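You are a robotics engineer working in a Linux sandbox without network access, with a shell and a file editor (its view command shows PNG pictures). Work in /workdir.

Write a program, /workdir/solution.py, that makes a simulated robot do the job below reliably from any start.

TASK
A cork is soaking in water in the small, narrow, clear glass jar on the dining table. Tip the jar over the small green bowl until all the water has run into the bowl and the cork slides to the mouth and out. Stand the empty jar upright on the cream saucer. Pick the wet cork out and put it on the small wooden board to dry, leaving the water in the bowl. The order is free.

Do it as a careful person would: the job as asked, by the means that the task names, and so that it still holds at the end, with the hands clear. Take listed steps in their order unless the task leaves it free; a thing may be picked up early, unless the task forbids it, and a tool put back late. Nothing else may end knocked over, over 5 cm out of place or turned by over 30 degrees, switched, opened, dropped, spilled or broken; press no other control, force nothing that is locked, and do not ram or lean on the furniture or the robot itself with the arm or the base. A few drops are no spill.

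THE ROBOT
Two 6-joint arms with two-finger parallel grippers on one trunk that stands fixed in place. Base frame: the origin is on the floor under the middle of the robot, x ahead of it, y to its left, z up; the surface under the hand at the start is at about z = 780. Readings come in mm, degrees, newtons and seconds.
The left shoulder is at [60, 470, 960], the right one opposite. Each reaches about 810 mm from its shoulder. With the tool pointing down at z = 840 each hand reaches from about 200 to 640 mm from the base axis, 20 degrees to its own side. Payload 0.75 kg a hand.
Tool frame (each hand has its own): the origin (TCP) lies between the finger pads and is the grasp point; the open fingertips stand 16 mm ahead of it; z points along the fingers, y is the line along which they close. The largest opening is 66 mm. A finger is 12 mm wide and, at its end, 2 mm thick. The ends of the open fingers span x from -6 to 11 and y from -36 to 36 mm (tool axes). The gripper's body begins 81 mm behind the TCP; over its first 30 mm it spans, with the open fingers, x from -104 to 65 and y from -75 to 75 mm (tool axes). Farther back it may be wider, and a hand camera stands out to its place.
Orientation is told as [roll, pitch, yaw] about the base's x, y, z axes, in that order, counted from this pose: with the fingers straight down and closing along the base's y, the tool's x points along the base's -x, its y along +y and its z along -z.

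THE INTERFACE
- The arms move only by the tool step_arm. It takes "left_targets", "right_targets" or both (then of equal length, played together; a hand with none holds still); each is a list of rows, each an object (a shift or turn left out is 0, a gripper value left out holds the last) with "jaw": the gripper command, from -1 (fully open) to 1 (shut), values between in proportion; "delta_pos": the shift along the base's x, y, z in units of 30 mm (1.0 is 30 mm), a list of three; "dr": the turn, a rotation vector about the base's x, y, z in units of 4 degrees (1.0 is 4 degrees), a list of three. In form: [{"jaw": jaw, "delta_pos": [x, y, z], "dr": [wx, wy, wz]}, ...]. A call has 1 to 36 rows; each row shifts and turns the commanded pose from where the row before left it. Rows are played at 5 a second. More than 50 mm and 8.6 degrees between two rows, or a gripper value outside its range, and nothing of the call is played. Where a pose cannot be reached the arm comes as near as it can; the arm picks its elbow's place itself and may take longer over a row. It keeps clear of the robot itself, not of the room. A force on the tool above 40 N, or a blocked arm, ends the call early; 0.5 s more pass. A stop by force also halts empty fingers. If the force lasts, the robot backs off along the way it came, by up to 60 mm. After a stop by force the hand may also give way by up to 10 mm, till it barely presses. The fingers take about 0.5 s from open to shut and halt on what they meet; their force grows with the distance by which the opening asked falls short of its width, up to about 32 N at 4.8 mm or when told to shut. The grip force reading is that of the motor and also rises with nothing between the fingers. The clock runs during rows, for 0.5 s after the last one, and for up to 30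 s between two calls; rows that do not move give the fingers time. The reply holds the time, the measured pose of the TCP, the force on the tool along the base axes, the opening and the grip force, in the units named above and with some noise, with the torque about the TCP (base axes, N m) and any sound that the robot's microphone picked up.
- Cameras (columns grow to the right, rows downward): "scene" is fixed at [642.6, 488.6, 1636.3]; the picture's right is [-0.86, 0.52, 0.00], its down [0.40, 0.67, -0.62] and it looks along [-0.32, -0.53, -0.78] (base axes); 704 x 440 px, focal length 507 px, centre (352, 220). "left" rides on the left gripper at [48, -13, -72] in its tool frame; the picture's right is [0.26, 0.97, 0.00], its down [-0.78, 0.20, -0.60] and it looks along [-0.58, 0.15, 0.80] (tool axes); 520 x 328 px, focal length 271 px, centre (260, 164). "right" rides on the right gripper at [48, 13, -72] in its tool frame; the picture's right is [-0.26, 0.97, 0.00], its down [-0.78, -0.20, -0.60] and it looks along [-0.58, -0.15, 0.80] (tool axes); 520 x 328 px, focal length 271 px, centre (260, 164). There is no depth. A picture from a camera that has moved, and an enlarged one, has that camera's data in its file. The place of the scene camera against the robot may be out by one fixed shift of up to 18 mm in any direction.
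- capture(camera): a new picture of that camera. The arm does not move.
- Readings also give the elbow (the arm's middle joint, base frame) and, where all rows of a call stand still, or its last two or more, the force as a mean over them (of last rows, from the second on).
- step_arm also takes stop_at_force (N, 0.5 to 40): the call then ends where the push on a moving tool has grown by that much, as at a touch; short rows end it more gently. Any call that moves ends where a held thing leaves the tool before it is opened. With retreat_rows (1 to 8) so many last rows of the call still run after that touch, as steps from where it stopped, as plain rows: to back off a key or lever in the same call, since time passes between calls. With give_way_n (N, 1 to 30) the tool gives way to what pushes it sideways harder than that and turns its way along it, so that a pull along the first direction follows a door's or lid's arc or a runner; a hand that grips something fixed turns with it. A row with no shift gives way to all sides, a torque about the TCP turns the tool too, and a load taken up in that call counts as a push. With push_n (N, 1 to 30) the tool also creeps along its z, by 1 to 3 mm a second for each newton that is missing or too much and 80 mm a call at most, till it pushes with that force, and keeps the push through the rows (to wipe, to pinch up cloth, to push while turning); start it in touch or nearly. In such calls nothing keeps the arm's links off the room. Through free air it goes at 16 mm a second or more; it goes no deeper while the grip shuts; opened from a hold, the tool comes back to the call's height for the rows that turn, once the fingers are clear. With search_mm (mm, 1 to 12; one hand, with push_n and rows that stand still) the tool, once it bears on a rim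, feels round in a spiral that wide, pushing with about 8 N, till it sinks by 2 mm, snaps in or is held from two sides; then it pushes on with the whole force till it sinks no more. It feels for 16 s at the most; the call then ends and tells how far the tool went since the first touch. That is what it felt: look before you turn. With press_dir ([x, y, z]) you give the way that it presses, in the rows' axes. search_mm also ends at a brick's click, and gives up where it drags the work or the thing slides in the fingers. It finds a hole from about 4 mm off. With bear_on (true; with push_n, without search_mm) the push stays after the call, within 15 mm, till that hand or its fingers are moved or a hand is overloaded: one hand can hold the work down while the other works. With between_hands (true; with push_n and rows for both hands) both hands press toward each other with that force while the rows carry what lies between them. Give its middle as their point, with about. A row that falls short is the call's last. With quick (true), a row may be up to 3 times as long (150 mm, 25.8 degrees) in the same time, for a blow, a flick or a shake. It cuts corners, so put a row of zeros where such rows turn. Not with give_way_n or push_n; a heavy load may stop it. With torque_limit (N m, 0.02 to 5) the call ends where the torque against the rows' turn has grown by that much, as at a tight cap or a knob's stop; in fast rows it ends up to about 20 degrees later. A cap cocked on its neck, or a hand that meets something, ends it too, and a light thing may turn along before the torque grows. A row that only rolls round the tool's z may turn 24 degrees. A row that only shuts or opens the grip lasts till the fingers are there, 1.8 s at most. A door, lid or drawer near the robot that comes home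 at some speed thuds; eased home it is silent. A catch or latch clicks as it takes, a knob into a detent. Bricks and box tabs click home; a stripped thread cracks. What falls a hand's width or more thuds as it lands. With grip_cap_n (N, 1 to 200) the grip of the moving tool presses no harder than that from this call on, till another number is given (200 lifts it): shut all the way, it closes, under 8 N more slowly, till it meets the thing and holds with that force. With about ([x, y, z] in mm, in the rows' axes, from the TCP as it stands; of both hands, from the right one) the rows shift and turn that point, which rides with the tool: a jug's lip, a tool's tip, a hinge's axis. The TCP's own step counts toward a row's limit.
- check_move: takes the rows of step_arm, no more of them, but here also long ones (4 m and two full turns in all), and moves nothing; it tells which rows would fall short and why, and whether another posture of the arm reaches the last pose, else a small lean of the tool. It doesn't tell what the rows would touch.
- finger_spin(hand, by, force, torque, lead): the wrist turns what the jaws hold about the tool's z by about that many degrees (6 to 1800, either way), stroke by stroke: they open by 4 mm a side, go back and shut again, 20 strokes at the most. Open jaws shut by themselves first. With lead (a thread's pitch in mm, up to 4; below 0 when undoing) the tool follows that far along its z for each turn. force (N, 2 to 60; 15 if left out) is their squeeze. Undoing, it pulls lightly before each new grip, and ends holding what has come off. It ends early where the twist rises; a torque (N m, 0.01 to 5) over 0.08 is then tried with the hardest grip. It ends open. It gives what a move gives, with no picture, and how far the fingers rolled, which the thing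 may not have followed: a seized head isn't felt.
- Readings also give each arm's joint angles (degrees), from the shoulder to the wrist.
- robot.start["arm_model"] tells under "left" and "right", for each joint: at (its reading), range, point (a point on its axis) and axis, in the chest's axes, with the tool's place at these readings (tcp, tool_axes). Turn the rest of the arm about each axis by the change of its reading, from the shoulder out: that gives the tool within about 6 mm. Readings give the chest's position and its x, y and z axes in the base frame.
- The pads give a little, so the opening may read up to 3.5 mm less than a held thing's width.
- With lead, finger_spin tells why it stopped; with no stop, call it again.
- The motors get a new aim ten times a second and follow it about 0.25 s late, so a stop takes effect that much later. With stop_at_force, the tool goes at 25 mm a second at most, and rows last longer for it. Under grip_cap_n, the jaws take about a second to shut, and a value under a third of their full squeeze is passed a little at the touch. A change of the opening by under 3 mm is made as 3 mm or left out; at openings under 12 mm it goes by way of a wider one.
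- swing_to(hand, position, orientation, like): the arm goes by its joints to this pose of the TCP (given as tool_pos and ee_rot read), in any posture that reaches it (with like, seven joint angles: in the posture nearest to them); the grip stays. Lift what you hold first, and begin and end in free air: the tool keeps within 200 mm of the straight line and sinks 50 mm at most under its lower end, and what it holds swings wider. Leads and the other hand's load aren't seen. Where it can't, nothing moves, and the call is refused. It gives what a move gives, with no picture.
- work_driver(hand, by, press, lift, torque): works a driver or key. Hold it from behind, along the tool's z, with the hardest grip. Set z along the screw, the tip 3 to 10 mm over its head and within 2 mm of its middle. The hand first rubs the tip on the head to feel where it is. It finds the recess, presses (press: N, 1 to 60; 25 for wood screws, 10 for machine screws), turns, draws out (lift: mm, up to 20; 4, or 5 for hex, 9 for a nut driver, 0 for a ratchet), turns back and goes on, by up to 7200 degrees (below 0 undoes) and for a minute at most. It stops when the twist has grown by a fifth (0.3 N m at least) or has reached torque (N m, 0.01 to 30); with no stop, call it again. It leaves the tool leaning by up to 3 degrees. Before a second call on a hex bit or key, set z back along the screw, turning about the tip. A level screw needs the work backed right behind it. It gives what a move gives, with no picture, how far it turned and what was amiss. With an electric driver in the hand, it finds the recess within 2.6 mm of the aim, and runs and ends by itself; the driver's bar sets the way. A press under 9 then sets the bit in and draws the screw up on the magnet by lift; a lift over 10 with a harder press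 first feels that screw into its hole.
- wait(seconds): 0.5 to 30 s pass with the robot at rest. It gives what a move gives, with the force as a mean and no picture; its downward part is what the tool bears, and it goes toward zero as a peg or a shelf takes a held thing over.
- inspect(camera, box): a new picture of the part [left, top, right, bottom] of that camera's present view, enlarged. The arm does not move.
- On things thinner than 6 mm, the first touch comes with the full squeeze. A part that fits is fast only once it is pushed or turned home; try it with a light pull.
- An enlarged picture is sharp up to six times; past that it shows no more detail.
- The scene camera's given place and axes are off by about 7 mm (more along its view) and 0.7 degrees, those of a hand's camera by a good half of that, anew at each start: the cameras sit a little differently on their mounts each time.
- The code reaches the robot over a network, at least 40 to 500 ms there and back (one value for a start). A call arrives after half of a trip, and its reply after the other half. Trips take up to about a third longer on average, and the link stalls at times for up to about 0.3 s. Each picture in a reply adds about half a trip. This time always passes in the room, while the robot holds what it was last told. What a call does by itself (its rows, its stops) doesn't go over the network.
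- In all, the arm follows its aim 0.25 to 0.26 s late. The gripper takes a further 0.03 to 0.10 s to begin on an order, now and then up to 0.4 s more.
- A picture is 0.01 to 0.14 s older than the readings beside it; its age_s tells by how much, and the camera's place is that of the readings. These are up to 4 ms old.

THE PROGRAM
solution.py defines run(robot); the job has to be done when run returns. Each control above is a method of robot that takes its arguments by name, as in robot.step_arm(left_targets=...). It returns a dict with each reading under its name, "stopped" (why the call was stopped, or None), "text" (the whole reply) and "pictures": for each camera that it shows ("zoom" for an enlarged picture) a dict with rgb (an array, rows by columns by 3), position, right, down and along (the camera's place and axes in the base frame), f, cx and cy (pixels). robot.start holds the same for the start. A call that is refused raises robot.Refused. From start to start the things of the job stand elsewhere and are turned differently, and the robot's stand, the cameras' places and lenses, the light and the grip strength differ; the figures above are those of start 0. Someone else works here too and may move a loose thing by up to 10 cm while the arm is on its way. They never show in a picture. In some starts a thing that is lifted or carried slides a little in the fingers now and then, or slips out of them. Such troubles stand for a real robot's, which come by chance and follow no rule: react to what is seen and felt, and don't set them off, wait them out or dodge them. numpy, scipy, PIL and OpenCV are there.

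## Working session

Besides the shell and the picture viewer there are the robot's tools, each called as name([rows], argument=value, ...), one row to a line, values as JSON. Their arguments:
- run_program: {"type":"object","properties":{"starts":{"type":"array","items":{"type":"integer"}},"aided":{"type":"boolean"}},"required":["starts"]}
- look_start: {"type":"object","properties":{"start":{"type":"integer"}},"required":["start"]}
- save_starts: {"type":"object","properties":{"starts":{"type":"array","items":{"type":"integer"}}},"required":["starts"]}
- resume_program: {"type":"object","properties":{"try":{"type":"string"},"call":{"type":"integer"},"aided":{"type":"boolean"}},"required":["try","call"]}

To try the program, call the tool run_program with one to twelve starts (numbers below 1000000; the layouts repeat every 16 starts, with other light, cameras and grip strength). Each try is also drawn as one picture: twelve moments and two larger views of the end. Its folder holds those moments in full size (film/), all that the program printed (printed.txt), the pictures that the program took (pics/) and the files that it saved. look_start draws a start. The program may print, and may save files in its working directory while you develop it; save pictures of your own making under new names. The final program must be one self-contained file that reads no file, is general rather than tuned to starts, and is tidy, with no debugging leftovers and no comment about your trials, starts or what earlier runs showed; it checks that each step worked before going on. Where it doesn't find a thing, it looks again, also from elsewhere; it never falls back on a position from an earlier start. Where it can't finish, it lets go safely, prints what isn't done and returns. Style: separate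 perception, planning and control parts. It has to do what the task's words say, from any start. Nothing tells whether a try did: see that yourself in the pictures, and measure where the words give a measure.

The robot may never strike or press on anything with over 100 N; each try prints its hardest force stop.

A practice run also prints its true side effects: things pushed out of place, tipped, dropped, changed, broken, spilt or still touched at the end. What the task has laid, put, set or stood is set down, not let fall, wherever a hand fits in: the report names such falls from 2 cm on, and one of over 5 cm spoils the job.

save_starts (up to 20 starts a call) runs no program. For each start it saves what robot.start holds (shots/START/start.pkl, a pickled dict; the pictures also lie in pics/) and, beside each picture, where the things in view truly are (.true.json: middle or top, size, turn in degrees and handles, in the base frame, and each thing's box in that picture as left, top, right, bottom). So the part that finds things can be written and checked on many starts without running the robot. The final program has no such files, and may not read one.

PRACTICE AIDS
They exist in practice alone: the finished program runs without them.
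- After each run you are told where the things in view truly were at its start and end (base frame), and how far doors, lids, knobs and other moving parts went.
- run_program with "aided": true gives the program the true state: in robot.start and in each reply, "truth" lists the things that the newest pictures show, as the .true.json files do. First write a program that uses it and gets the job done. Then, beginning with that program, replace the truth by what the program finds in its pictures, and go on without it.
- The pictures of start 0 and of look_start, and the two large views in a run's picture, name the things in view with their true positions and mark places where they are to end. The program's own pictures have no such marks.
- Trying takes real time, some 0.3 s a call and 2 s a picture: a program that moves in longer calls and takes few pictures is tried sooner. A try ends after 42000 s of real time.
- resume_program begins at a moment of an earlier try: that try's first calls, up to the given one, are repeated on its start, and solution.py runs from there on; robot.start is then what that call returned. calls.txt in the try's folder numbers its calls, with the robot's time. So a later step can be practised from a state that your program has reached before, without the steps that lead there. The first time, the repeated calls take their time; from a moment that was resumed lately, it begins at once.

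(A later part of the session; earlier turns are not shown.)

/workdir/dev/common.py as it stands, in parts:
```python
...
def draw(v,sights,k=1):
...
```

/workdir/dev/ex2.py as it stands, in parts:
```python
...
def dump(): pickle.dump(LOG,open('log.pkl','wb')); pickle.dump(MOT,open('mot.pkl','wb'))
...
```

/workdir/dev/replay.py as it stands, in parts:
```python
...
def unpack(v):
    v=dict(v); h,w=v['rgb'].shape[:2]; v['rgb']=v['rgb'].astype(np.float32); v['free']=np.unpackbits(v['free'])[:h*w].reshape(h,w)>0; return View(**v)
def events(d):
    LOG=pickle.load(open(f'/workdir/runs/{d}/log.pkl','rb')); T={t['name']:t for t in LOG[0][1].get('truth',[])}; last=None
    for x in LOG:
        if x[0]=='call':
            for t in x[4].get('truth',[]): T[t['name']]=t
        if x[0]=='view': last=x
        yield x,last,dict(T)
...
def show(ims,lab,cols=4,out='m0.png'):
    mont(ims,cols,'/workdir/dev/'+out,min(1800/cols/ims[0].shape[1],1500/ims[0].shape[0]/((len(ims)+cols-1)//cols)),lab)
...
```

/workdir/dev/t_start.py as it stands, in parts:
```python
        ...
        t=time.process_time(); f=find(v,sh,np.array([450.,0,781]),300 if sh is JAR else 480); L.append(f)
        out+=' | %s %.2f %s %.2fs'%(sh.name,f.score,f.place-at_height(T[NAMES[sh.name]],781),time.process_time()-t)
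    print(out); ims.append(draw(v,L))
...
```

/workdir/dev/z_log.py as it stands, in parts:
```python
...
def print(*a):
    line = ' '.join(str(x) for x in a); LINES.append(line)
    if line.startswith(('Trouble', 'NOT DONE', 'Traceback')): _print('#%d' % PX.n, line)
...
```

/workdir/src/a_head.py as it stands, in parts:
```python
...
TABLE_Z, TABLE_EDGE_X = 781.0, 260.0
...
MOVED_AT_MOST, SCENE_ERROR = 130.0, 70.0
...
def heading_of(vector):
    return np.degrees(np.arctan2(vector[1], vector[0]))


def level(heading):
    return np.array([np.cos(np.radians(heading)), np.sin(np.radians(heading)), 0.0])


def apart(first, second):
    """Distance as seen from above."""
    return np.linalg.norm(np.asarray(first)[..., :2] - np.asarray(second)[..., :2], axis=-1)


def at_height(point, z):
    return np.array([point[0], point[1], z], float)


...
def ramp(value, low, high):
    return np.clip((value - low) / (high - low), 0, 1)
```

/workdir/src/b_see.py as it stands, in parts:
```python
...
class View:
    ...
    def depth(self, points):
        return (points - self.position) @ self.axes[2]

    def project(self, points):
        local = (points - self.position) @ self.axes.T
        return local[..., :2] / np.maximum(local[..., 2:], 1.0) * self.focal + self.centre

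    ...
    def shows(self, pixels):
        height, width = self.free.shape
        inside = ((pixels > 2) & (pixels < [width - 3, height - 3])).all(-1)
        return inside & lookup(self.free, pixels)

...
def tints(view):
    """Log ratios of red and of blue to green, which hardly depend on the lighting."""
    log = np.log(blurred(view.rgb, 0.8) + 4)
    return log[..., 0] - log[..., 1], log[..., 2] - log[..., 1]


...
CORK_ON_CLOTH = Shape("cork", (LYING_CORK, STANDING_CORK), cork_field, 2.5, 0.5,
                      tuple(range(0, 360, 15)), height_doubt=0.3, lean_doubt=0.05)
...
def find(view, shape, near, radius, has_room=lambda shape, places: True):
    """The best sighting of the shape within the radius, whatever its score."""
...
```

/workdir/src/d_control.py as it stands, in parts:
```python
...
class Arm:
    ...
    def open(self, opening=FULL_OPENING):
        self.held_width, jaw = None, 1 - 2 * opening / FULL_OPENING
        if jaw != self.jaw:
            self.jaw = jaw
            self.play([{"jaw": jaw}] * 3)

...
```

```bash
cd /workdir/dev; ls; for f in build.sh z_log.py x_drop.py t_cork.py t_one.py t_cloth.py t_h4.py common.py replay.py; do echo "=== $f"; cat $f; done
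```

```text
an1.py
an_cork.py
an_f2.py
an_f3.py
an_f4.py
an_fric.py
an_lat.py
an_td.py
an_touch.py
base.py
big13.pkl
build.sh
camerr.py
col.py
common.py
corks.pkl
evalf.py
ex1.py
ex2.py
exp_grip.py
fing.py
flat.py
gt.py
inbowl.pkl
inhand.py
inhand_pics.py
kin.py
m0.png
m1.png
m2.png
map.pkl
mapembed.py
mkexp.py
mkmap.py
mkmap2.py
mock.py
mont.py
o1.txt
o2.txt
o3.txt
reg0.py
reg1.py
replay.py
solution_005.py
src_004
src_005b
src_011b
t_bb.py
t_cf.py
t_cf2.py
t_cf3.py
t_cloth.py
t_core.py
t_cork.py
t_fine.py
t_h3.py
t_h4.py
t_held.py
t_held2.py
t_injar.py
t_js.py
t_mount.py
t_obs.py
t_one.py
t_pl.py
t_plan.py
t_plan2.py
t_plan3.py
t_prop.py
t_prop2.py
t_prop3.py
t_prop4.py
t_sc2.py
t_sc3.py
t_scene.py
t_start.py
t_tilt.py
t_wb.py
x_drop.py
z_log.py
=== build.sh
#!/bin/bash
cd /workdir; cat src/*.py > solution.py; [ "$1" = dev ] && cat dev/z_log.py >> solution.py; python -m py_compile solution.py && rm -rf __pycache__; wc -l solution.py
=== z_log.py


# ---------------- development logging
import pickle, time, traceback
np.set_printoptions(suppress=True, linewidth=220, precision=1)
LOG = []
_print = print
LINES = []
def print(*a):
    line = ' '.join(str(x) for x in a); LINES.append(line)
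    if line.startswith(('Trouble', 'NOT DONE', 'Traceback')): _print('#%d' % PX.n, line)
_run, _find, _follow, _share, _view = run, find, Arm.follow, share, Arm.view
class Proxy:
    def __init__(s, robot): s.r = robot; s.start = robot.start; s.Refused = robot.Refused; s.n = 0; s.clock = 0
    def __getattr__(s, name):
        def call(**kw):
            r = getattr(s.r, name)(**kw); s.n += 1; s.clock = r.get('clock', s.clock)
            LOG.append(('call', s.n, name, kw, {k: v for k, v in r.items() if k != 'pictures'}))
            extra = [l for l in r['text'].split('\n') if l and 'clock' in r and not l.startswith(('left_', 'right_', 'chest', 'clock', 'truth')) and 'allow a turn' not in l and 'stops so far' not in l]
            if extra or r['stopped']: print('   TEXT', r['stopped'], extra)
            if 'truth' in r:
                for t in r['truth']:
                    if 'foot_top_z' in t:
                        now = (np.array(t['centre']), t.get('tilt')); old = TRUE.get(t['name'])
                        if old is None or np.linalg.norm(now[0] - old[0]) > 1.9 or abs(now[1] - old[1]) > 2:
                            if t['name'] in ('glass jar', 'cork', 'bowl', 'saucer', 'wooden board') or old: print('      true', t['name'], now[0], 'tilt', now[1], 'yaw', t['yaw'])
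                            TRUE[t['name']] = now
            if name == 'step_arm' and len({tuple(x) for x in kw.get('left_targets', kw.get('right_targets'))}) == 1:
                side = 'left' if 'left_targets' in kw else 'right'; print('#%d jaw' % s.n, r[side + '_gripper_width'], r[side + '_grip_force'], r[side + '_tool_pos'])
            return r
        return call
TRUE = {}
def find(view, shape, near, radius, *a, **k):
    t = time.process_time(); s = _find(view, shape, near, radius, *a, **k); full = shape if any(v is shape for v in globals().values()) else [v for v in globals().values() if isinstance(v, Shape) and v.field is shape.field and v.name == shape.name and v.least_score == shape.least_score and any(b is s.body for b in v.bodies)][-1]; bi = [i for i, b in enumerate(full.bodies) if b is s.body][0]
    print('#%d   find %s %.2f' % (PX.n, shape.name, s.score), 'b%d' % bi, s.place, 'yaw %.0f' % s.yaw, 'lean', np.array(s.lean), 'moved', s.place - near, '%.2fs' % (time.process_time() - t))
    LOG.append(('find', PX.n, [n for n, v in globals().items() if v is full][0], pack(view) if view.pivot is None else None, (near, radius, (), {}), (s.place, s.yaw, s.score, s.lean, bi)))
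    return s
def pack(view): return dict(view.__dict__, rgb=view.rgb.astype(np.float16), free=np.packbits(view.free))
def share(view, field, points):
    x = _share(view, field, points); print('#%d   share %s %.3f' % (PX.n, field.__name__, x))
    LOG.append(('share', PX.n, field.__name__, points, x)); return x
def follow(s, poses, in_free_air=True):
    q0 = s.kin.joints(*s.pose, s.bend); trim = s.trim.copy(); way = s.way.copy()
    try: return _follow(s, poses, in_free_air)
    finally:
        q = s.kin.joints(*s.pose, s.bend); qd = s.kin.joints(*poses[-1], s.bend); r = [x for x in LOG if x[0] == 'call'][-1][4]
        LOG.append(('move', PX.n, s.side, q0, qd, q, s.kin.joints(*s.aim, s.bend), way, s.way.copy(), trim, in_free_air))
        print('#%d %s t=%.1f n=%d' % (PX.n, s.side[0], PX.clock, len(poses)), poses[-1][0], 'err', s.position - poses[-1][0], 'dq', q - qd, 'way', ''.join('-0+'[int(w) + 1] for w in s.way), 'F', r.get(s.side + '_wrist_force'), 'w', s.opening)
def view(s):
    old = s.camera.shift; v = _view(s)
    if np.linalg.norm(s.camera.shift - old) > .5: print('      mount', s.side, s.camera.shift)
    LOG.append(('view', PX.n, s.side, pack(v), s.pose, s.opening, s.holding))
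    return v
Arm.follow, Arm.view = follow, view
def run(robot):
    global PX
    PX = Proxy(robot); LOG.append(('start', robot.start))
    for t in robot.start.get('truth', []):
        if t['name'] in ('glass jar', 'cork', 'bowl', 'saucer', 'wooden board'): TRUE[t['name']] = (np.array(t['centre']), t['tilt']); print('      true', t['name'], t['centre'])
    try: _run(PX)
    except Exception: print(traceback.format_exc())
    finally: pickle.dump(LOG, open('log.pkl', 'wb')); open('log.txt', 'w').write('\n'.join(LINES) + '\n')
=== x_drop.py


# ---------------- development: let the cork fall once on its way to the board
_play = Arm.play
DROPPED = []
def play(s, rows, **options):
    if s.side == 'right' and s.holding and not DROPPED and len(rows) > 8 and s.position[2] > TABLE_Z + 85:
        DROPPED.append(1); rng = np.random.default_rng(int(abs(s.position[0]) * 1000))
        cut = int(len(rows) * rng.uniform(0.3, 0.8)); print('FORCED DROP at row', cut, 'of', len(rows))
        _play(s, rows[:cut])
        s.robot.step_arm(right_targets=[{"jaw": 0.0}] * 3)
        s.read(s.robot.step_arm(right_targets=[{"jaw": 1.0}] * 4))
        rest = rows[cut:]
        s.aim = (s.aim[0] - sum(np.array(r.get('delta_pos', [0, 0, 0])) * 30 for r in rest), s.aim[1])
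        return _play(s, [{"jaw": 1.0}], **options)
    return _play(s, rows, **options)
Arm.play = play
=== t_cork.py
from replay import *
ims=[];lab=[]; redo=sys.argv[1].endswith('+'); want=sys.argv[1].strip('+').split(',')
for d in sys.argv[2:]:
    out=[]
    for n,name,v,(near,radius,a,k),(place,yaw,score,lean,*rest),T in finds(d):
        if name not in want: continue
        s=sight(name,place,yaw,score,lean,*rest)
        if redo: s=find(v,s.shape,near,radius)
        bi=[i for i,b in enumerate(s.shape.bodies) if b is s.body][0]
        out.append('#%d %.2f>%.2f b%d y%3.0f d%.0f'%(n,score,s.score,bi,s.yaw%360,apart(s.place,place)))
        v.rgb=(np.clip(v.rgb,0,255)/255)**.7*255
        im=draw(v,[s],2); c=(v.project(s.place+12*UP)*2).astype(int); h=int(max(60,80*v.scale(s.place))); im=np.pad(im,((400,400),(400,400),(0,0)))
        ims.append(cv2.resize(im[c[1]+400-h:c[1]+400+h,c[0]+400-h:c[0]+400+h],(200,200),interpolation=cv2.INTER_AREA)); lab.append(f'{d[:3]}_{d[9:]} #{n} b{bi} {s.score:.2f} t{T["cork"]["tilt"]}')
    print(d,'tilt',T['cork']['tilt'],' | '.join(out))
show(ims,lab,9)
=== t_one.py
from replay import *
ims=[];lab=[]
for a in sys.argv[1:]:
    d,nn=a.split('#')
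    for n,name,v,(near,radius,aa,k),(place,yaw,score,lean,*rest),T in finds(d):
        if n==int(nn) and name.startswith('CORK'):
            s=find(v,getattr(M,name),near,radius); print(a,s.score,s.place,s.yaw,T['cork'],T['bowl']['centre'],v.position)
            ims+=[draw(v,[s],2),cv2.resize(np.repeat((np.clip(cork_field(v,near),0,1)*255).astype(np.uint8)[...,None],3,2),None,fx=2,fy=2)]; lab+=[a,a]
show(ims,lab,2)
=== t_cloth.py
from replay import *
ims=[];lab=[]
for d in sys.argv[1:]:
    out=[]
    for x,last,T in events(d):
        if x[0]=='view' and x[2]=='right' and not x[6] and x[4][0][2]>950:
            v=unpack(x[3]); 
            if out and np.linalg.norm(x[4][0]-prev)<3: continue
            prev=x[4][0]; near=at_height(x[4][0]-50*level(heading_of(x[4][1][:,0])),TABLE_Z)
            s=find(v,CORK_ON_CLOTH,near,MOVED_AT_MOST); c=T['cork']['centre']
            out.append('#%d %.2f%s'%(x[1],s.score,' TRUE' if apart(s.place,c)<30 else ''))
            if s.score>.45 and apart(s.place,c)>=30: ims.append(draw(v,[s])); lab.append(f'{d} #{x[1]}')
    print(d,' | '.join(out),flush=True)
if ims: show(ims[:20],lab[:20],4,'m1.png')
=== t_h4.py
from replay import *
for d in sys.argv[1:]:
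    for x,lv,T in events(d):
        if x[0]=='view' and x[2]=='left' and x[6]:
            v=unpack(x[3]); pose=x[4]; foot=v.pivot-JAR_GRIP_HEIGHT*UP
            out=[]
            for s in (0,15,30):
                f=find(v,JAR,foot-s*UP,8); out.append('%.2f z%5.1f'%(f.score,f.place[2]-foot[2]))
            print('%-13s'%d,' | '.join(out),' true %.0f'%(T['glass jar']['centre'][2]-47.5-foot[2])); break
=== common.py
import sys,pickle,json,time,glob,os; sys.path.insert(0,'/workdir/dev')
import gt
from mont import mont
import types
S=types.ModuleType('S'); sys.modules['S']=S
exec(compile(''.join(open(f).read() for f in sorted(glob.glob('/workdir/src/*.py'))),'S.py','exec'),S.__dict__)
from S import *
np.set_printoptions(suppress=True,linewidth=220,precision=1)
NAMES={'jar':'glass jar','bowl':'bowl','saucer':'saucer','board':'wooden board','cork':'cork'}
def hand_view(pic,start,side,opening=66,shift=None):
    v0=View.of(start['pictures'][side]); A0=gt.rot_of(start[side+'_ee_rot']); v=View.of(pic)
    M=v.axes.T@v0.axes; axes=M@A0; v.pivot=v.position+M@(start[side+'_tool_pos']-v0.position); sc=None
    if shift is None: shift,sc=mount_shift(v,axes,opening)
    v.position=v.position+axes@shift; v.free=without_fingers(v,axes,opening)
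    return v,axes,shift,sc
def draw(v,sights,k=1):
    im=np.clip(v.rgb,0,255).astype(np.uint8); im[~v.free]=im[~v.free]//2+np.array([0,0,60],np.uint8)
    if k!=1: im=cv2.resize(im,None,fx=k,fy=k,interpolation=cv2.INTER_CUBIC)
    for s in sights:
        l=v.leaned(s.lean); u=(l.project(outline(l,s.points(),40)[0])+.5)*k-.5
        for p in u: cv2.circle(im,tuple(np.clip(p*8,-1e5,1e5).astype(int)),6,(255,0,255) if s.score>=s.shape.least_score else (0,255,255),-1,cv2.LINE_AA,3)
        cv2.putText(im,'%s %.2f'%(s.shape.name,s.score),tuple(np.clip(u.min(0),10,1500).astype(int)),0,.4,(255,255,255))
    return im
=== replay.py
"""replay logged finds with the present perception code: replay.py filter[+] run..."""
from common import *
import S as M
def unpack(v):
    v=dict(v); h,w=v['rgb'].shape[:2]; v['rgb']=v['rgb'].astype(np.float32); v['free']=np.unpackbits(v['free'])[:h*w].reshape(h,w)>0; return View(**v)
def events(d):
    LOG=pickle.load(open(f'/workdir/runs/{d}/log.pkl','rb')); T={t['name']:t for t in LOG[0][1].get('truth',[])}; last=None
    for x in LOG:
        if x[0]=='call':
            for t in x[4].get('truth',[]): T[t['name']]=t
        if x[0]=='view': last=x
        yield x,last,dict(T)
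def finds(d):
    for x,last,T in events(d):
        if x[0]=='find': yield x[1],x[2],unpack(x[3] or last[3]),x[4],x[5],T
def sight(name,place,yaw,score,lean,body=0):
    sh=getattr(M,name); return Sighting(sh,sh.bodies[min(body,len(sh.bodies)-1)],place,yaw,score,lean)
def show(ims,lab,cols=4,out='m0.png'):
    mont(ims,cols,'/workdir/dev/'+out,min(1800/cols/ims[0].shape[1],1500/ims[0].shape[0]/((len(ims)+cols-1)//cols)),lab)
if __name__=='__main__':
    ims=[];lab=[]; redo=sys.argv[1].endswith('+'); want=sys.argv[1].strip('+').split(',')
    for d in sys.argv[2:]:
        for n,name,v,(near,radius,a,k),(place,yaw,score,lean,*rest),T in finds(d):
            if name not in want or v.pivot is None: continue
            s=sight(name,place,yaw,score,lean,*rest)
            if redo: s=find(v,s.shape,near,radius); print(d,n,name,'%.2f -> %.2f'%(score,s.score),s.place-place,s.lean)
            ims.append(draw(v,[s])); lab.append(f'{d} #{n}')
    show(ims,lab)
```

```bash
cd /workdir/runs; ls | tail -30; ls 016_416* 016_423*; cat 016_416*/printed.txt | tail -20; cat 016_416*/log.txt | cut -c1-220 | tail -120
```

```text
011_start202
011_start203
011_start204
011_start205
011_start206
011_start207
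011_start208
011_start209
011_start210
011_start211
015_start201
015_start207
015_start400
015_start401
015_start402
015_start403
015_start404
015_start405
015_start406
015_start408
015_start409
015_start411
016_start416
016_start418
016_start421
016_start423
016_start424
016_start425
016_start427
016_start428ls: cannot access '016_416*': No such file or directory
ls: cannot access '016_423*': No such file or directory
cat: '016_416*/printed.txt': No such file or directory
cat: '016_416*/log.txt': No such file or directory
```

```bash
cd /workdir/runs; ls 016_start416; for s in 416 423; do echo == $s; cat 016_start$s/printed.txt | tail -12;  grep -n -A200 FORCED 016_start$s/log.txt | grep -E "find|true|FORCED|Trouble" | cut -c1-160 | head -60; done
```

```text
calls.txt
film
film.png
log.pkl
log.txt
pics
printed.txt
solution.py
== 416
#66 Trouble: the right hand lost its hold.
#104 Trouble: the cork was not found.
#139 Trouble: the cork was not found.
#158 Trouble: the cork could not be kept in sight.
#194 Trouble: the cork was not found.
#206 Trouble: the cork could not be kept in sight.
#226 Trouble: the cork could not be kept in sight.
#229 NOT DONE: put the cork on the board.
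96:FORCED DROP at row 7 of 15
97-      true cork [ 406. -175.  878.] tilt 90 yaw 81.0
99-      true cork [ 415. -168.  792.] tilt 90 yaw 76.0
104-Trouble: the right hand lost its hold.
109-#71   find board 0.76 b0 [ 463.7 -287.9  789.5] yaw 6 lean [2.2 0.9] moved [-13.1   0.3   8.5] 0.42s
110-#72   find cork 0.45 b0 [ 410.1 -255.2  801. ] yaw 276 lean [-0. -0.] moved [-53.6  32.8   0. ] 0.51s
112-#74   find bowl 0.78 b0 [411.1 -76.8 780.5] yaw 1 lean [-0. -0.] moved [ 3.2 -1.6 -0.5] 0.16s
114-#76   find bowl 0.82 b0 [407.6 -74.5 780.5] yaw -5 lean [-0.  0.] moved [-3.5  2.3  0. ] 0.12s
115-#77   find cork 0.14 b0 [385.5 -35.9 785.8] yaw 29 lean [ 0. -0.] moved [-22.1  38.7  -0.2] 0.58s
117-#79   find cork 0.09 b0 [427.7 -30.1 786. ] yaw 335 lean [-0.  0.] moved [20.1 44.4  0. ] 0.88s
120-#82   find cork 0.39 b1 [ 353.2 -234.7  781. ] yaw 2 lean [-0. -0.] moved [-59.4 -58.3  -0. ] 1.56s
122-#84   find cork 0.26 b0 [ 597.  -252.1  781. ] yaw 223 lean [-0.  0.] moved [ 94.4 -75.7   0. ] 1.29s
124-#86   find cork 0.31 b0 [ 415.7 -167.1  781. ] yaw 93 lean [-0. -0.] moved [-41.9 -68.6   0. ] 1.31s
126-#88   find cork 0.38 b0 [ 440.4 -170.5  781. ] yaw 174 lean [-0.  0.] moved [ 72.8 -72.1   0. ] 2.16s
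128-#90   find cork 0.40 b0 [ 436.2 -165.7  781. ] yaw -4 lean [-0.  0.] moved [113.6  10.7   0. ] 1.19s
130-#92   find cork 0.44 b0 [ 306.7 -189.3  781. ] yaw 36 lean [ 0. -0.] moved [-60.9  65.    0. ] 1.86s
132-#94   find cork 0.26 b0 [ 383.5 -186.   781. ] yaw 47 lean [-0.  0.] moved [-74.1  68.4  -0. ] 1.49s
134-#96   find cork 0.33 b0 [ 566.8 -233.6  781. ] yaw 225 lean [-0.  0.] moved [-65.8 -57.2   0. ] 2.21s
136-#98   find cork 0.41 b0 [433.9 108.8 781. ] yaw -1 lean [ 0. -0.] moved [-88.7  94.6  -0. ] 1.83s
138-#100   find cork 0.19 b0 [419.4  27.9 781. ] yaw 42 lean [ 0. -0.] moved [116.8  13.8  -0. ] 1.58s
140-#102   find cork 0.39 b0 [ 282.5 -278.5  781. ] yaw 274 lean [-0.  0.] moved [-20.1  88.4   0. ] 2.03s
142-#104   find cork 0.40 b0 [ 546.2 -467.5  781. ] yaw 61 lean [-0. -0.] moved [  23.6 -100.6   -0. ] 1.77s
143-Trouble: the cork was not found.
145-#106   find board 0.83 b0 [ 469.5 -285.5  779.9] yaw 95 lean [2.4 2. ] moved [ 5.8  2.5 -1.1] 0.33s
146-#107   find cork 0.43 b0 [ 409.4 -253.4  801. ] yaw 277 lean [ 0. -0.] moved [-60.   32.1  -0. ] 0.88s
148-#109   find bowl 0.79 b0 [411.8 -76.5 780.9] yaw 2 lean [-0. -0.] moved [ 4.2 -2.  -0.1] 0.11s
150-#111   find bowl 0.81 b0 [407.6 -74.3 780.8] yaw -7 lean [-0.  0.] moved [-4.2  2.2 -0.2] 0.08s
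151-#112   find cork 0.14 b0 [385.7 -36.  786. ] yaw 204 lean [-0. -0.] moved [-21.9  38.4   0. ] 0.80s
153-#114   find cork 0.09 b0 [444.8 -41.7 786. ] yaw 137 lean [-0.  0.] moved [37.2 32.7  0. ] 0.84s
156-#117   find cork 0.36 b0 [ 358.4 -234.8  781. ] yaw 23 lean [0. 0.] moved [-54.2 -58.4   0. ] 1.11s
158-#119   find cork 0.25 b0 [ 598.4 -250.5  781. ] yaw 223 lean [-0.  0.] moved [ 95.8 -74.1   0. ] 1.21s
160-#121   find cork 0.29 b0 [ 419.7 -167.7  781. ] yaw 274 lean [-0. -0.] moved [-37.9 -69.2  -0. ] 1.38s
162-#123   find cork 0.40 b0 [ 364.4 -227.1  781. ] yaw 204 lean [0. 0.] moved [  -3.2 -128.6    0. ] 1.26s
164-#125   find cork 0.38 b0 [ 435.2 -164.9  781. ] yaw 177 lean [ 0. -0.] moved [112.6  11.5  -0. ] 1.20s
166-#127   find cork 0.39 b0 [ 306.7 -189.6  781. ] yaw 36 lean [-0. -0.] moved [-60.9  64.8   0. ] 1.50s
168-#129   find cork 0.24 b0 [ 374.4 -205.1  781. ] yaw 133 lean [-0. -0.] moved [-83.2  49.3   0. ] 0.89s
170-#131   find cork 0.24 b0 [ 637.7 -145.8  781. ] yaw 320 lean [0. 0.] moved [ 5.1 30.6  0. ] 2.52s
172-#133   find cork 0.42 b0 [433.8 108.2 781. ] yaw 176 lean [0. 0.] moved [-88.8  94.1  -0. ] 2.74s
174-#135   find cork 0.22 b0 [307.9 -79.1 781. ] yaw 221 lean [-0. -0.] moved [  5.3 -93.3  -0. ] 1.74s
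176-#137   find cork 0.40 b0 [ 281.9 -274.5  781. ] yaw 273 lean [-0.  0.] moved [-20.7  92.5   0. ] 1.87s
178-#139   find cork 0.40 b0 [ 546.1 -467.4  781. ] yaw 61 lean [-0. -0.] moved [  23.5 -100.5   -0. ] 1.48s
179-Trouble: the cork was not found.
181-#141   find board 0.76 b0 [ 469.6 -291.9  777.2] yaw 95 lean [0.7 1.8] moved [ 0.1 -6.4 -3.8] 0.38s
182-#142   find cork 0.36 b0 [ 415.6 -312.4  801. ] yaw 95 lean [-0. -0.] moved [-54.  -20.5   0. ] 0.72s
184-#144   find bowl 0.70 b0 [413.3 -76.4 779.3] yaw 34 lean [ 0. -0.] moved [ 5.7 -2.1 -1.7] 0.10s
186-#146   find bowl 0.83 b0 [407.9 -74.7 780.6] yaw -4 lean [-0. -0.] moved [-5.4  1.7  1.3] 0.14s
187-#147   find cork 0.12 b0 [444.2 -44.2 785.8] yaw 319 lean [0. 0.] moved [36.4 30.5 -0.2] 0.57s
189-#149   find cork 0.08 b0 [427.1 -29.6 786. ] yaw 154 lean [-0. -0.] moved [19.2 45.1  0. ] 0.77s
192-#152   find cork 0.38 b0 [ 357.9 -234.9  781. ] yaw 23 lean [0. 0.] moved [-54.7 -58.5   0. ] 1.39s
194-#154   find cork 0.33 b0 [ 422.8 -185.9  781. ] yaw 170 lean [ 0. -0.] moved [-79.8  -9.5  -0. ] 1.23s
196-#156   find cork 0.55 b0 [ 431.7 -180.6  781. ] yaw 171 lean [ 0. -0.] moved [-25.9 -82.1   0. ] 1.34s
198-#158   find cork 0.47 b0 [ 420.5 -173.   780.9] yaw 353 lean [0. 0.] moved [-11.2   7.6  -0.1] 0.32s
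199-Trouble: the cork could not be kept in sight.
202-#161   find board 0.75 b0 [ 465.  -288.   775.5] yaw 94 lean [1.6 3. ] moved [-4.6  3.9 -5.5] 0.21s
203-#162   find cork 0.33 b0 [ 409.4 -254.3  801. ] yaw 96 lean [ 0. -0.] moved [-55.6  33.8   0. ] 0.95s
205-#164   find bowl 0.79 b0 [411.5 -76.8 780.7] yaw 2 lean [-0. -0.] moved [ 3.6 -2.1 -0.3] 0.10s
207-#166   find bowl 0.84 b0 [407.7 -74.7 780.8] yaw -0 lean [-0. -0.] moved [-3.8  2.1  0.1] 0.07s
208-#167   find cork 0.12 b0 [444.7 -44.8 786.1] yaw 311 lean [-0.  0.] moved [37.  29.9  0.1] 0.92s
210-#169   find cork 0.07 b2 [425.4 -30.4 786. ] yaw 329 lean [-0.  0.] moved [17.7 44.3  0. ] 0.57s
213-#172   find cork 0.33 b0 [ 357.6 -234.5  781. ] yaw 22 lean [0. 0.] moved [-55.  -58.1   0. ] 1.10s
== 423
#1 Trouble: the left arm cannot swing there (it found no way there; nothing moved).
#69 Trouble: the right hand lost its hold.
#107 Trouble: the cork was not found.
#119 Trouble: the cork could not be kept in sight.
#155 Trouble: the cork was not found.
#190 Trouble: the cork was not found.
#225 Trouble: the cork was not found.
#237 Trouble: the cork could not be kept in sight.
#240 NOT DONE: put the cork on the board.
99:FORCED DROP at row 10 of 17
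100-      true cork [ 403. -286.  878.] tilt 90 yaw 113.0
102-      true cork [ 349. -233.  792.] tilt 90 yaw 156.0
107-Trouble: the right hand lost its hold.
112-#74   find board 0.84 b0 [ 468.1 -332.6  781.5] yaw 87 lean [0.1 0.1] moved [-1.1  0.2  0.5] 0.35s
113-#75   find cork 0.28 b0 [ 405.8 -348.2  801. ] yaw 269 lean [-0. -0.] moved [-62.3 -15.6   0. ] 0.63s
115-#77   find bowl 0.77 b0 [ 401.  -109.3  780. ] yaw 2 lean [-0.  -0.1] moved [-0.1 -0.6 -1. ] 0.12s
117-#79   find bowl 0.76 b0 [ 403.2 -110.1  780. ] yaw -11 lean [-0. -0.] moved [ 2.2 -0.8 -0. ] 0.13s
118-#80   find cork 0.06 b0 [399.8 -65.5 786. ] yaw 1 lean [-0.  0.] moved [-3.4 44.6 -0. ] 0.58s
120-#82   find cork 0.03 b1 [385.8 -61.6 785.9] yaw 0 lean [-0.  0.] moved [-17.4  48.5  -0.1] 1.01s
123-#85   find cork 0.43 b0 [ 331.8 -288.7  781. ] yaw 303 lean [-0. -0.] moved [-73.5  -3.4   0. ] 1.98s
125-#87   find cork 0.20 b0 [ 604.  -239.8  781. ] yaw 219 lean [-0.  0.] moved [108.7  45.5   0. ] 1.56s
127-#89   find cork 0.31 b0 [ 383.1 -207.6  781. ] yaw 217 lean [-0.  0.] moved [-67.2  -0.3   0. ] 1.83s
129-#91   find cork 0.41 b1 [ 292.7 -222.4  781. ] yaw 5 lean [ 0. -0.] moved [-67.6 -15.1   0. ] 1.98s
131-#93   find cork 0.41 b0 [ 353.3 -235.3  781. ] yaw 64 lean [-0.  0.] moved [38. 50.  0.] 1.29s
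133-#95   find cork 0.37 b0 [ 292.8 -253.8  781. ] yaw 89 lean [-0. -0.] moved [-67.5 109.4   0. ] 1.92s
135-#97   find cork 0.30 b0 [ 519.9 -461.7  781. ] yaw 40 lean [0. 0.] moved [ 69.6 -98.5   0. ] 1.17s
137-#99   find cork 0.32 b0 [ 682.8 -392.3  781. ] yaw 220 lean [0. 0.] moved [  57.5 -107.     0. ] 2.66s
139-#101   find cork 0.32 b0 [ 621.  -167.9  781. ] yaw 216 lean [-0.  0.] moved [105.7 -73.2   0. ] 2.68s
141-#103   find cork 0.29 b0 [ 296.3 -194.   781. ] yaw 345 lean [-0. -0.] moved [  1.  -99.2  -0. ] 1.60s
143-#105   find cork 0.25 b1 [ 341.9 -593.5  781. ] yaw 4 lean [-0. -0.] moved [  46.6 -117.7    0. ] 1.40s
145-#107   find cork 0.36 b0 [ 583.  -578.4  781. ] yaw 193 lean [0. 0.] moved [  67.7 -102.6    0. ] 1.54s
146-Trouble: the cork was not found.
148-#109   find board 0.69 b0 [ 473.5 -338.5  796. ] yaw -3 lean [-1.  -0.6] moved [ 5.4 -5.9 15. ] 0.35s
149-#110   find cork 0.51 b2 [ 526.  -346.1  801. ] yaw -6 lean [-0.  0.] moved [52.5 -7.6  0. ] 0.54s
151-#112   find bowl 0.70 b0 [ 401.  -111.8  781.5] yaw 50 lean [ 0. -0.] moved [-2.1 -1.7  0.5] 0.15s
153-#114   find bowl 0.79 b0 [ 400.8 -109.2  782.4] yaw 123 lean [-0.  0.] moved [-0.3  2.7  0.9] 0.11s
154-#115   find cork 0.07 b2 [382.2 -60.2 786. ] yaw 285 lean [-0. -0.] moved [-18.6  49.    0. ] 0.96s
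156-#117   find cork 0.05 b0 [361.2 -75.6 786. ] yaw 53 lean [ 0. -0.] moved [-39.6  33.6  -0. ] 0.85s
158-#119   find cork 0.42 b0 [ 561.1 -349.8  801. ] yaw 36 lean [-0.  0.] moved [35.1 -3.7  0. ] 0.26s
159-Trouble: the cork could not be kept in sight.
162-#122   find board 0.84 b0 [ 468.3 -333.   781.1] yaw 87 lean [-0.1  0.2] moved [-5.2  5.5  0.1] 0.29s
163-#123   find cork 0.32 b0 [ 407.7 -335.5  801. ] yaw 93 lean [0. 0.] moved [-60.6  -2.5  -0. ] 0.50s
165-#125   find bowl 0.76 b0 [ 400.9 -109.5  780.5] yaw 5 lean [-0.  -0.1] moved [ 0.2 -0.4 -0.5] 0.16s
167-#127   find bowl 0.80 b0 [ 401.  -109.1  782.2] yaw 122 lean [-0.  0.] moved [0.1 0.4 1.8] 0.08s
168-#128   find cork 0.08 b2 [381.5 -60.6 786. ] yaw 291 lean [-0. -0.] moved [-19.5  48.5   0. ] 0.56s
170-#130   find cork 0.04 b1 [ 391.9 -114.4  786. ] yaw -0 lean [-0. -0.] moved [-9.1 -5.3 -0. ] 0.97s
173-#133   find cork 0.48 b0 [ 331.8 -288.7  781. ] yaw 302 lean [-0. -0.] moved [-73.5  -3.4   0. ] 1.17s
175-#135   find cork 0.20 b0 [ 625.2 -288.7  781. ] yaw 41 lean [-0.  0.] moved [129.9  -3.4   0. ] 1.64s
177-#137   find cork 0.31 b0 [ 381.3 -209.3  781. ] yaw 217 lean [-0. -0.] moved [-69.   -1.9  -0. ] 1.90s
179-#139   find cork 0.39 b0 [ 347.9 -232.7  781. ] yaw 58 lean [ 0. -0.] moved [-12.4 -25.3   0. ] 1.94s
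181-#141   find cork 0.40 b0 [ 352.  -235.6  781. ] yaw 249 lean [-0.  0.] moved [36.7 49.7  0. ] 1.63s
183-#143   find cork 0.39 b0 [ 293.5 -253.4  781. ] yaw 87 lean [-0. -0.] moved [-66.8 109.8   0. ] 2.09s
185-#145   find cork 0.32 b0 [ 498.6 -453.7  781. ] yaw 221 lean [-0.  0.] moved [ 48.3 -90.5   0. ] 0.96s
187-#147   find cork 0.38 b0 [ 652.7 -199.7  781. ] yaw 35 lean [-0.  0.] moved [27.4 85.6  0. ] 2.48s
189-#149   find cork 0.31 b0 [ 620.9 -168.   781. ] yaw 216 lean [-0.  0.] moved [105.6 -73.2   0. ] 1.66s
191-#151   find cork 0.25 b0 [ 292.1 -197.9  781. ] yaw 155 lean [0. 0.] moved [  -3.2 -103.1    0. ] 1.39s
193-#153   find cork 0.25 b1 [ 341.9 -593.   781. ] yaw -6 lean [-0.  0.] moved [  46.6 -117.2    0. ] 1.96s
195-#155   find cork 0.47 b0 [ 561.9 -590.8  781. ] yaw 186 lean [-0.  0.] moved [  46.6 -115.    -0. ] 1.58s
196-Trouble: the cork was not found.
198-#157   find board 0.68 b0 [ 471.9 -338.3  795.9] yaw -3 lean [-0.9 -0.1] moved [ 3.6 -5.3 14.9] 0.22s
199-#158   find cork 0.49 b2 [ 527.9 -293.9  801. ] yaw -3 lean [-0.  0.] moved [56.1 44.4  0. ] 0.51s
201-#160   find bowl 0.78 b0 [ 401.2 -109.1  780. ] yaw 2 lean [-0.  -0.1] moved [ 0.1 -0.  -1. ] 0.09s
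203-#162   find bowl 0.81 b0 [ 400.5 -109.5  782.9] yaw 131 lean [-0.  0.] moved [-0.7 -0.4  3. ] 0.08s
204-#163   find cork 0.04 b1 [373.1 -69.4 786. ] yaw -3 lean [0. 0.] moved [-27.4  40.1   0. ] 0.66s
206-#165   find cork 0.03 b1 [365.4 -80.7 786. ] yaw 5 lean [0. 0.] moved [-35.1  28.8  -0. ] 1.04s
209-#168   find cork 0.47 b0 [ 331.2 -287.6  781. ] yaw 124 lean [-0. -0.] moved [-74.1  -2.3   0. ] 1.25s
211-#170   find cork 0.19 b0 [ 599.1 -243.7  781. ] yaw 40 lean [-0.  0.] moved [103.8  41.6   0. ] 1.11s
213-#172   find cork 0.31 b0 [ 382.3 -208.3  781. ] yaw 218 lean [-0. -0.] moved [-68.   -0.9  -0. ] 1.26s
215-#174   find cork 0.36 b0 [ 348.3 -232.   781. ] yaw 59 lean [ 0. -0.] moved [-12.  -24.6   0. ] 1.25s
```

```bash
cd /workdir/dev; cat > t_cl2.py <<'EOF'
from replay import *
# collect views with the cork lying on the cloth or the board
data=[]
for d in sys.argv[1:]:
    seen=[]
    for x,last,T in events(d):
        if x[0]=='view' and x[2]=='right' and not x[6] and 'cork' in T:
            c=np.array(T['cork']['centre']); 
            if c[2]>830: continue
            if any(np.linalg.norm(x[4][0]-p)<12 and np.linalg.norm(c-q)<3 for p,q in seen): continue
            seen.append((x[4][0],c))
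            data.append((d,x[1],x[3],x[4],T))
print(len(data)); pickle.dump(data,open('cloth.pkl','wb'))
for d,n,v,p,T in data: print(d,n,T['cork']['centre'],p[0])
EOF
python t_cl2.py 016_start416 016_start418 016_start421 016_start423 016_start424 016_start425 016_start427 016_start428 | awk '{print $1,$3,$4,$5}' | uniq -c
```

```text
      1 120   
      5 016_start416 [414.0, -70.0, 798.0]
     18 016_start416 [415.0, -168.0, 792.0]
      4 016_start418 [434.0, -42.0, 797.0]
      6 016_start418 [412.0, -198.0, 812.0]
      1 016_start418 [473.0, -229.0, 812.0]
      5 016_start421 [351.0, -53.0, 798.0]
      7 016_start421 [367.0, -180.0, 792.0]
      1 016_start421 [423.0, -280.0, 812.0]
      5 016_start423 [405.0, -121.0, 797.0]
     18 016_start423 [349.0, -233.0, 792.0]
      5 016_start424 [544.0, -86.0, 798.0]
      7 016_start424 [558.0, -168.0, 792.0]
      1 016_start424 [468.0, -276.0, 813.0]
      5 016_start425 [511.0, -23.0, 797.0]
      6 016_start425 [366.0, -220.0, 812.0]
      1 016_start425 [417.0, -230.0, 813.0]
      5 016_start427 [519.0, -58.0, 798.0]
      7 016_start427 [429.0, -219.0, 812.0]
      1 016_start427 [478.0, -280.0, 813.0]
      5 016_start428 [517.0, -105.0, 797.0]
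      6 016_start428 [435.0, -289.0, 812.0]
      1 016_start428 [478.0, -336.0, 813.0]
```

```bash
cd /workdir/dev; cat > t_cl3.py <<'EOF'
from replay import *
data=pickle.load(open('cloth.pkl','rb')); ims=[];lab=[]; cnt={}
for d,n,v,p,T in data:
    c=np.array(T['cork']['centre'],float)
    if abs(c[2]-792)>1.5: continue
    v=unpack(v); u=v.project(c)
    if not v.shows(u[None])[0] or v.depth(c)<50 or p[0][2]<900: continue
    cnt[d]=cnt.get(d,0)+1
    if cnt[d] not in (2,4): continue
    red,blue=tints(v); g=lambda x,a,b:np.repeat((ramp(x,a,b)*255).astype(np.uint8)[...,None],3,2)
    ims+=[draw(v,[]),g(red,-.1,.6),g(-blue,0,.7),g(np.log(v.rgb[...,2]+10),3.5,5.5)]; lab+=[f'{d[9:]} #{n}','red','-blue','logB']
show(ims,lab,4)
EOF
python t_cl3.py
```

```text
(no output)
```

View /workdir/dev/m0.png

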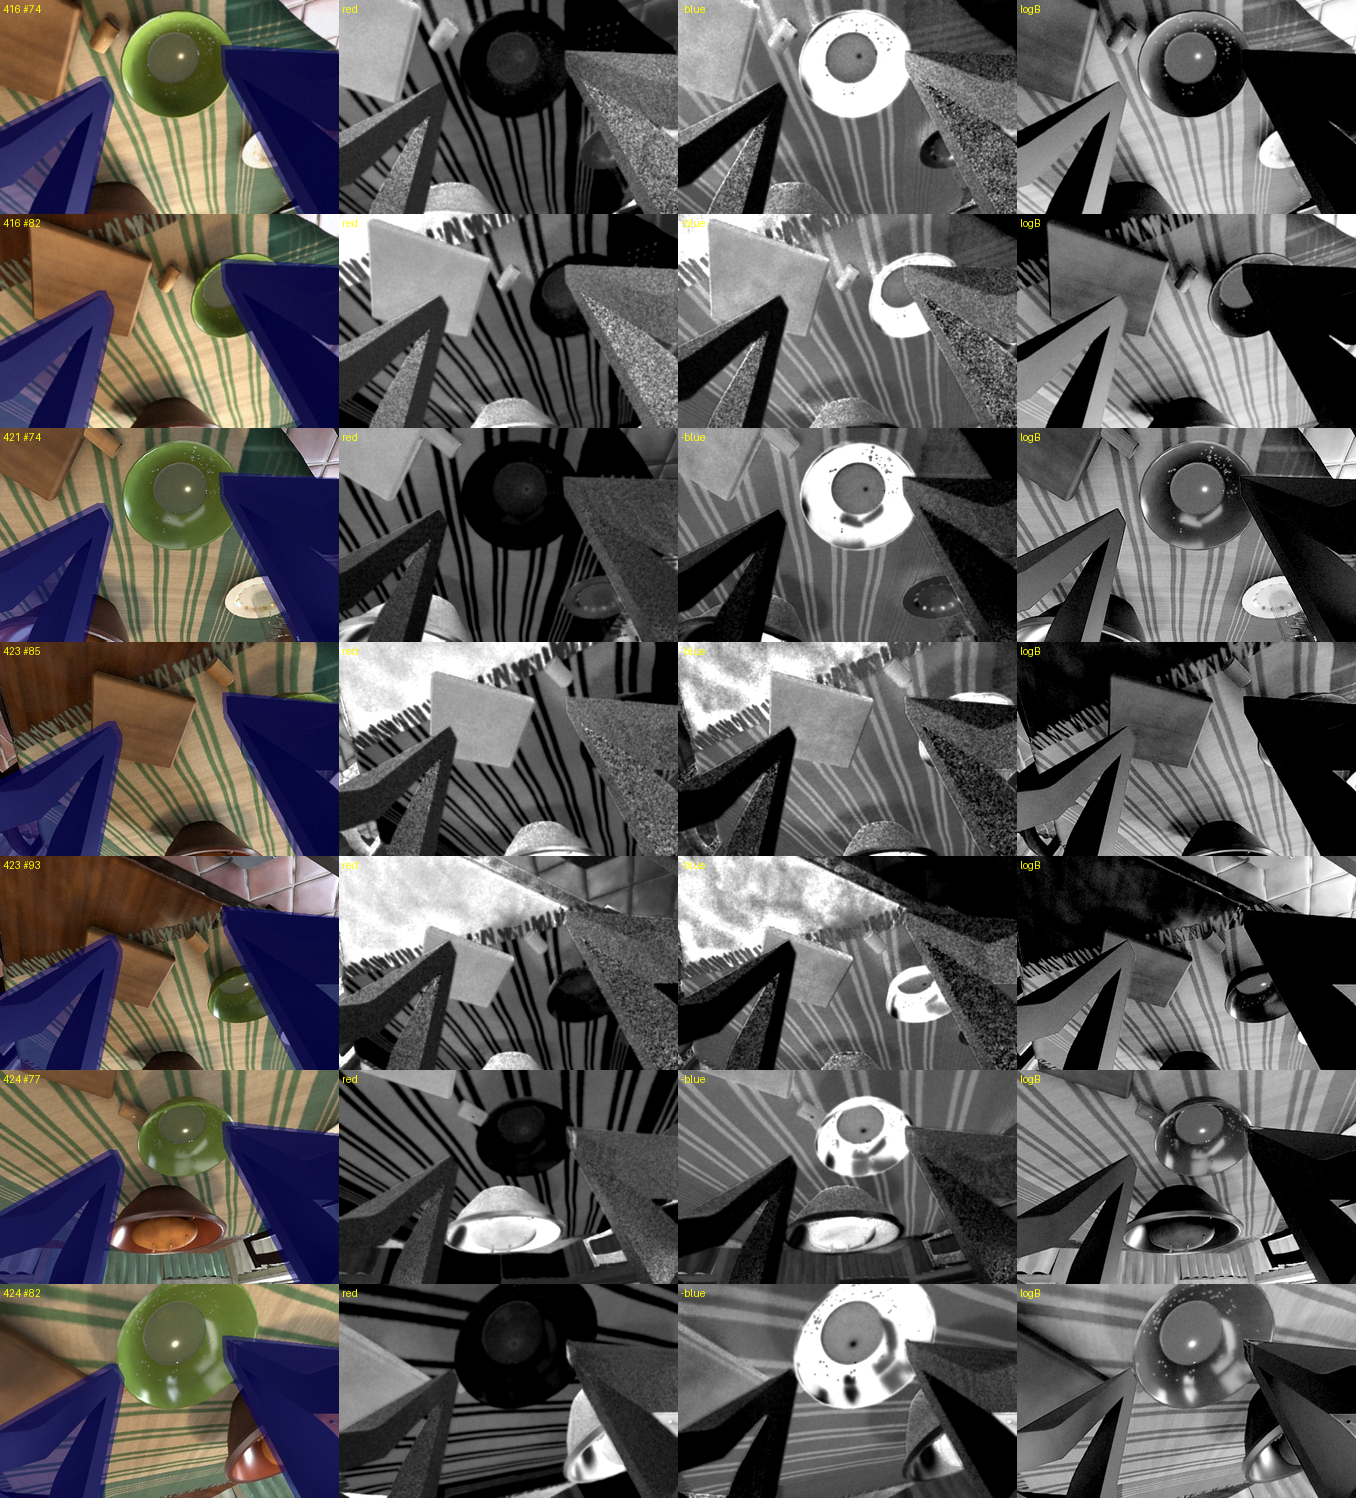

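```bash
cd /workdir/dev; cat > t_cl4.py <<'EOF'
from replay import *
data=pickle.load(open('cloth.pkl','rb'))
def f1(view,near):
    red,_=tints(view); return ramp(red,0.17,0.29)*(1-ramp(red,0.48,0.58))
def f2(view,near):
    red,_=tints(view); return ramp(red,0.19,0.29)
def f3(view,near):
    red,_=tints(view); return ramp(red,0.1,0.3)*(1-ramp(red,0.5,0.6))
res={}
ims=[];lab=[]
for d,n,v,p,T in data:
    c=np.array(T['cork']['centre'],float)
    if abs(c[2]-792)>1.5: continue
    v=unpack(v); u=v.project(c)
    vis=v.shows(u[None])[0] and v.depth(c)>50
    near=at_height(p[0]-50*level(heading_of(p[1][:,0])),TABLE_Z)
    out='%s #%3d h%3.0f vis%d dn%3.0f'%(d[9:],n,p[0][2]-TABLE_Z,vis,apart(near,c))
    for f in (cork_field,f1,f2,f3):
        sh=replace(CORK_ON_CLOTH,field=f)
        t=find(v,sh,at_height(c,TABLE_Z),25) if vis else None
        s=find(v,sh,near,MOVED_AT_MOST,lambda s,pl:apart(pl,c)>40)
        out+=' | %s %.2f'%('%.2f y%3.0f'%(t.score,t.yaw%180) if t else '         ',s.score)
        if f is f1 and s.score>.45: ims.append(draw(v,[s])); lab.append(f'{d[9:]} #{n}')
    print(out,flush=True)
if ims: show(ims[:20],lab[:20],4)
EOF
timeout 560 python t_cl4.py
```

```text
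416 # 71 h194 vis1 dn135 | 0.30 y166 0.41 | 0.51 y166 0.44 | 0.51 y165 0.44 | 0.42 y175 0.41
416 # 74 h188 vis1 dn 92 | 0.43 y170 0.29 | 0.61 y171 0.19 | 0.62 y171 0.18 | 0.56 y172 0.25
416 # 76 h125 vis1 dn109 | 0.40 y 85 0.19 | 0.65 y171 0.23 | 0.66 y171 0.22 | 0.60 y172 0.12
416 # 79 h122 vis0 dn 92 |           0.31 |           0.25 |           0.32 |           0.32
416 # 82 h207 vis1 dn 11 | 0.37 y173 0.39 | 0.44 y173 0.36 | 0.44 y173 0.48 | 0.46 y174 0.41
416 # 84 h198 vis0 dn 85 |           0.25 |           0.38 |           0.41 |           0.31
416 # 86 h200 vis1 dn 75 | 0.50 y170 0.29 | 0.62 y170 0.42 | 0.63 y171 0.42 | 0.54 y171 0.34
416 # 88 h201 vis1 dn 82 | 0.38 y174 0.35 | 0.65 y170 0.42 | 0.67 y175 0.42 | 0.56 y174 0.39
416 # 90 h206 vis1 dn 99 | 0.41 y175 0.33 | 0.63 y172 0.57 | 0.64 y173 0.47 | 0.54 y173 0.57
416 # 92 h201 vis1 dn102 | 0.38 y176 0.44 | 0.60 y169 0.66 | 0.63 y173 0.47 | 0.52 y173 0.67
416 # 94 h194 vis1 dn 96 | 0.31 y179 0.35 | 0.49 y175 0.51 | 0.52 y176 0.39 | 0.41 y177 0.52
416 # 96 h199 vis0 dn149 |           0.37 |           0.30 |           0.29 |           0.32
416 # 98 h200 vis0 dn 97 |           0.19 |           0.01 |           0.00 |           0.17
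416 #100 h198 vis1 dn209 | 0.39 y 43 0.23 | 0.40 y 44 0.65 | 0.40 y151 0.68 | 0.40 y 43 0.59
416 #102 h207 vis0 dn234 |           0.41 |           0.43 |           0.54 |           0.38
416 #104 h192 vis0 dn220 |           0.40 |           0.40 |           0.47 |           0.43
416 #158 h105 vis1 dn 48 | 0.47 y173 0.39 | 0.58 y174 0.46 | 0.57 y174 0.41 | 0.54 y174 0.38
416 #206 h139 vis0 dn149 |           0.35 |           0.37 |           0.34 |           0.35
421 # 71 h197 vis1 dn113 | 0.38 y 86 0.36 | 0.65 y 88 0.47 | 0.68 y 87 0.48 | 0.50 y 88 0.43
421 # 74 h182 vis1 dn118 | 0.57 y 89 0.24 | 0.77 y 88 0.02 | 0.81 y 88 0.02 | 0.66 y 88 0.19
421 # 76 h126 vis0 dn137 |           0.26 |           0.07 |           0.04 |           0.18
421 # 79 h124 vis0 dn119 |           0.18 |           0.14 |           0.10 |           0.18
421 # 82 h206 vis1 dn 44 | 0.56 y 87 0.34 | 0.71 y 88 0.35 | 0.72 y 88 0.37 | 0.60 y 88 0.30
421 # 84 h104 vis1 dn 38 | 0.57 y 86 0.44 | 0.74 y 88 0.49 | 0.75 y 87 0.50 | 0.62 y 87 0.46
421 # 87 h 54 vis1 dn 53 | 0.56 y 87 0.40 | 0.56 y 88 0.40 | 0.55 y 88 0.42 | 0.51 y 87 0.36
423 # 74 h190 vis0 dn155 |           0.38 |           0.42 |           0.48 |           0.37
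423 # 77 h187 vis0 dn131 |           0.34 |           0.26 |           0.21 |           0.30
423 # 79 h124 vis0 dn156 |           0.30 |           0.13 |           0.09 |           0.27
423 # 82 h124 vis1 dn144 | 0.44 y 68 0.28 | 0.42 y 64 0.22 | 0.40 y 64 0.20 | 0.41 y 65 0.28
423 # 85 h208 vis1 dn 74 | 0.37 y 62 0.43 | 0.65 y 63 0.48 | 0.67 y 63 0.48 | 0.54 y 60 0.48
423 # 87 h194 vis0 dn150 |           0.31 |           0.40 |           0.41 |           0.38
423 # 89 h201 vis0 dn102 |           0.37 |           0.49 |           0.49 |           0.44
423 # 91 h203 vis1 dn 24 | 0.37 y 59 0.40 | 0.58 y 63 0.41 | 0.60 y 63 0.45 | 0.48 y 63 0.42
423 # 93 h203 vis1 dn 68 | 0.41 y 64 0.39 | 0.67 y 63 0.59 | 0.73 y 62 0.51 | 0.55 y 64 0.57
423 # 95 h199 vis0 dn131 |           0.37 |           0.58 |           0.40 |           0.55
423 # 97 h195 vis0 dn165 |           0.37 |           0.52 |           0.59 |           0.48
423 # 99 h194 vis0 dn248 |           0.34 |           0.33 |           0.38 |           0.31
423 #101 h200 vis0 dn190 |           0.25 |           0.05 |           0.08 |           0.21
423 #103 h206 vis1 dn144 | 0.39 y 68 0.28 | 0.55 y 63 0.48 | 0.59 y 63 0.47 | 0.47 y 64 0.44
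423 #105 h207 vis0 dn252 |           0.41 |           0.49 |           0.44 |           0.52
423 #107 h187 vis0 dn287 |           0.36 |           0.63 |           0.47 |           0.51
423 #119 h138 vis0 dn229 |           0.40 |           0.44 |           0.46 |           0.40
423 #237 h139 vis0 dn210 |           0.32 |           0.45 |           0.46 |           0.40
424 # 74 h196 vis1 dn147 | 0.56 y 77 0.37 | 0.65 y 81 0.48 | 0.65 y 81 0.48 | 0.58 y 78 0.43
424 # 77 h183 vis1 dn 62 | 0.61 y 77 0.40 | 0.54 y 73 0.55 | 0.55 y 72 0.58 | 0.49 y 75 0.50
424 # 79 h120 vis1 dn 69 | 0.44 y 76 0.36 | 0.55 y 74 0.52 | 0.59 y 73 0.58 | 0.46 y 75 0.43
424 # 82 h126 vis1 dn 43 | 0.24 y163 0.39 | 0.16 y180 0.44 | 0.17 y 18 0.47 | 0.18 y159 0.37
424 # 85 h204 vis1 dn 37 | 0.60 y 77 0.26 | 0.58 y 74 0.43 | 0.57 y 74 0.46 | 0.55 y 78 0.35
424 # 87 h102 vis1 dn 25 | 0.67 y 76 0.51 | 0.73 y 76 0.79 | 0.69 y 76 0.84 | 0.70 y 76 0.66
424 # 90 h 55 vis1 dn 44 | 0.71 y 76 0.37 | 0.73 y 76 0.33 | 0.68 y 77 0.34 | 0.71 y 76 0.30
```

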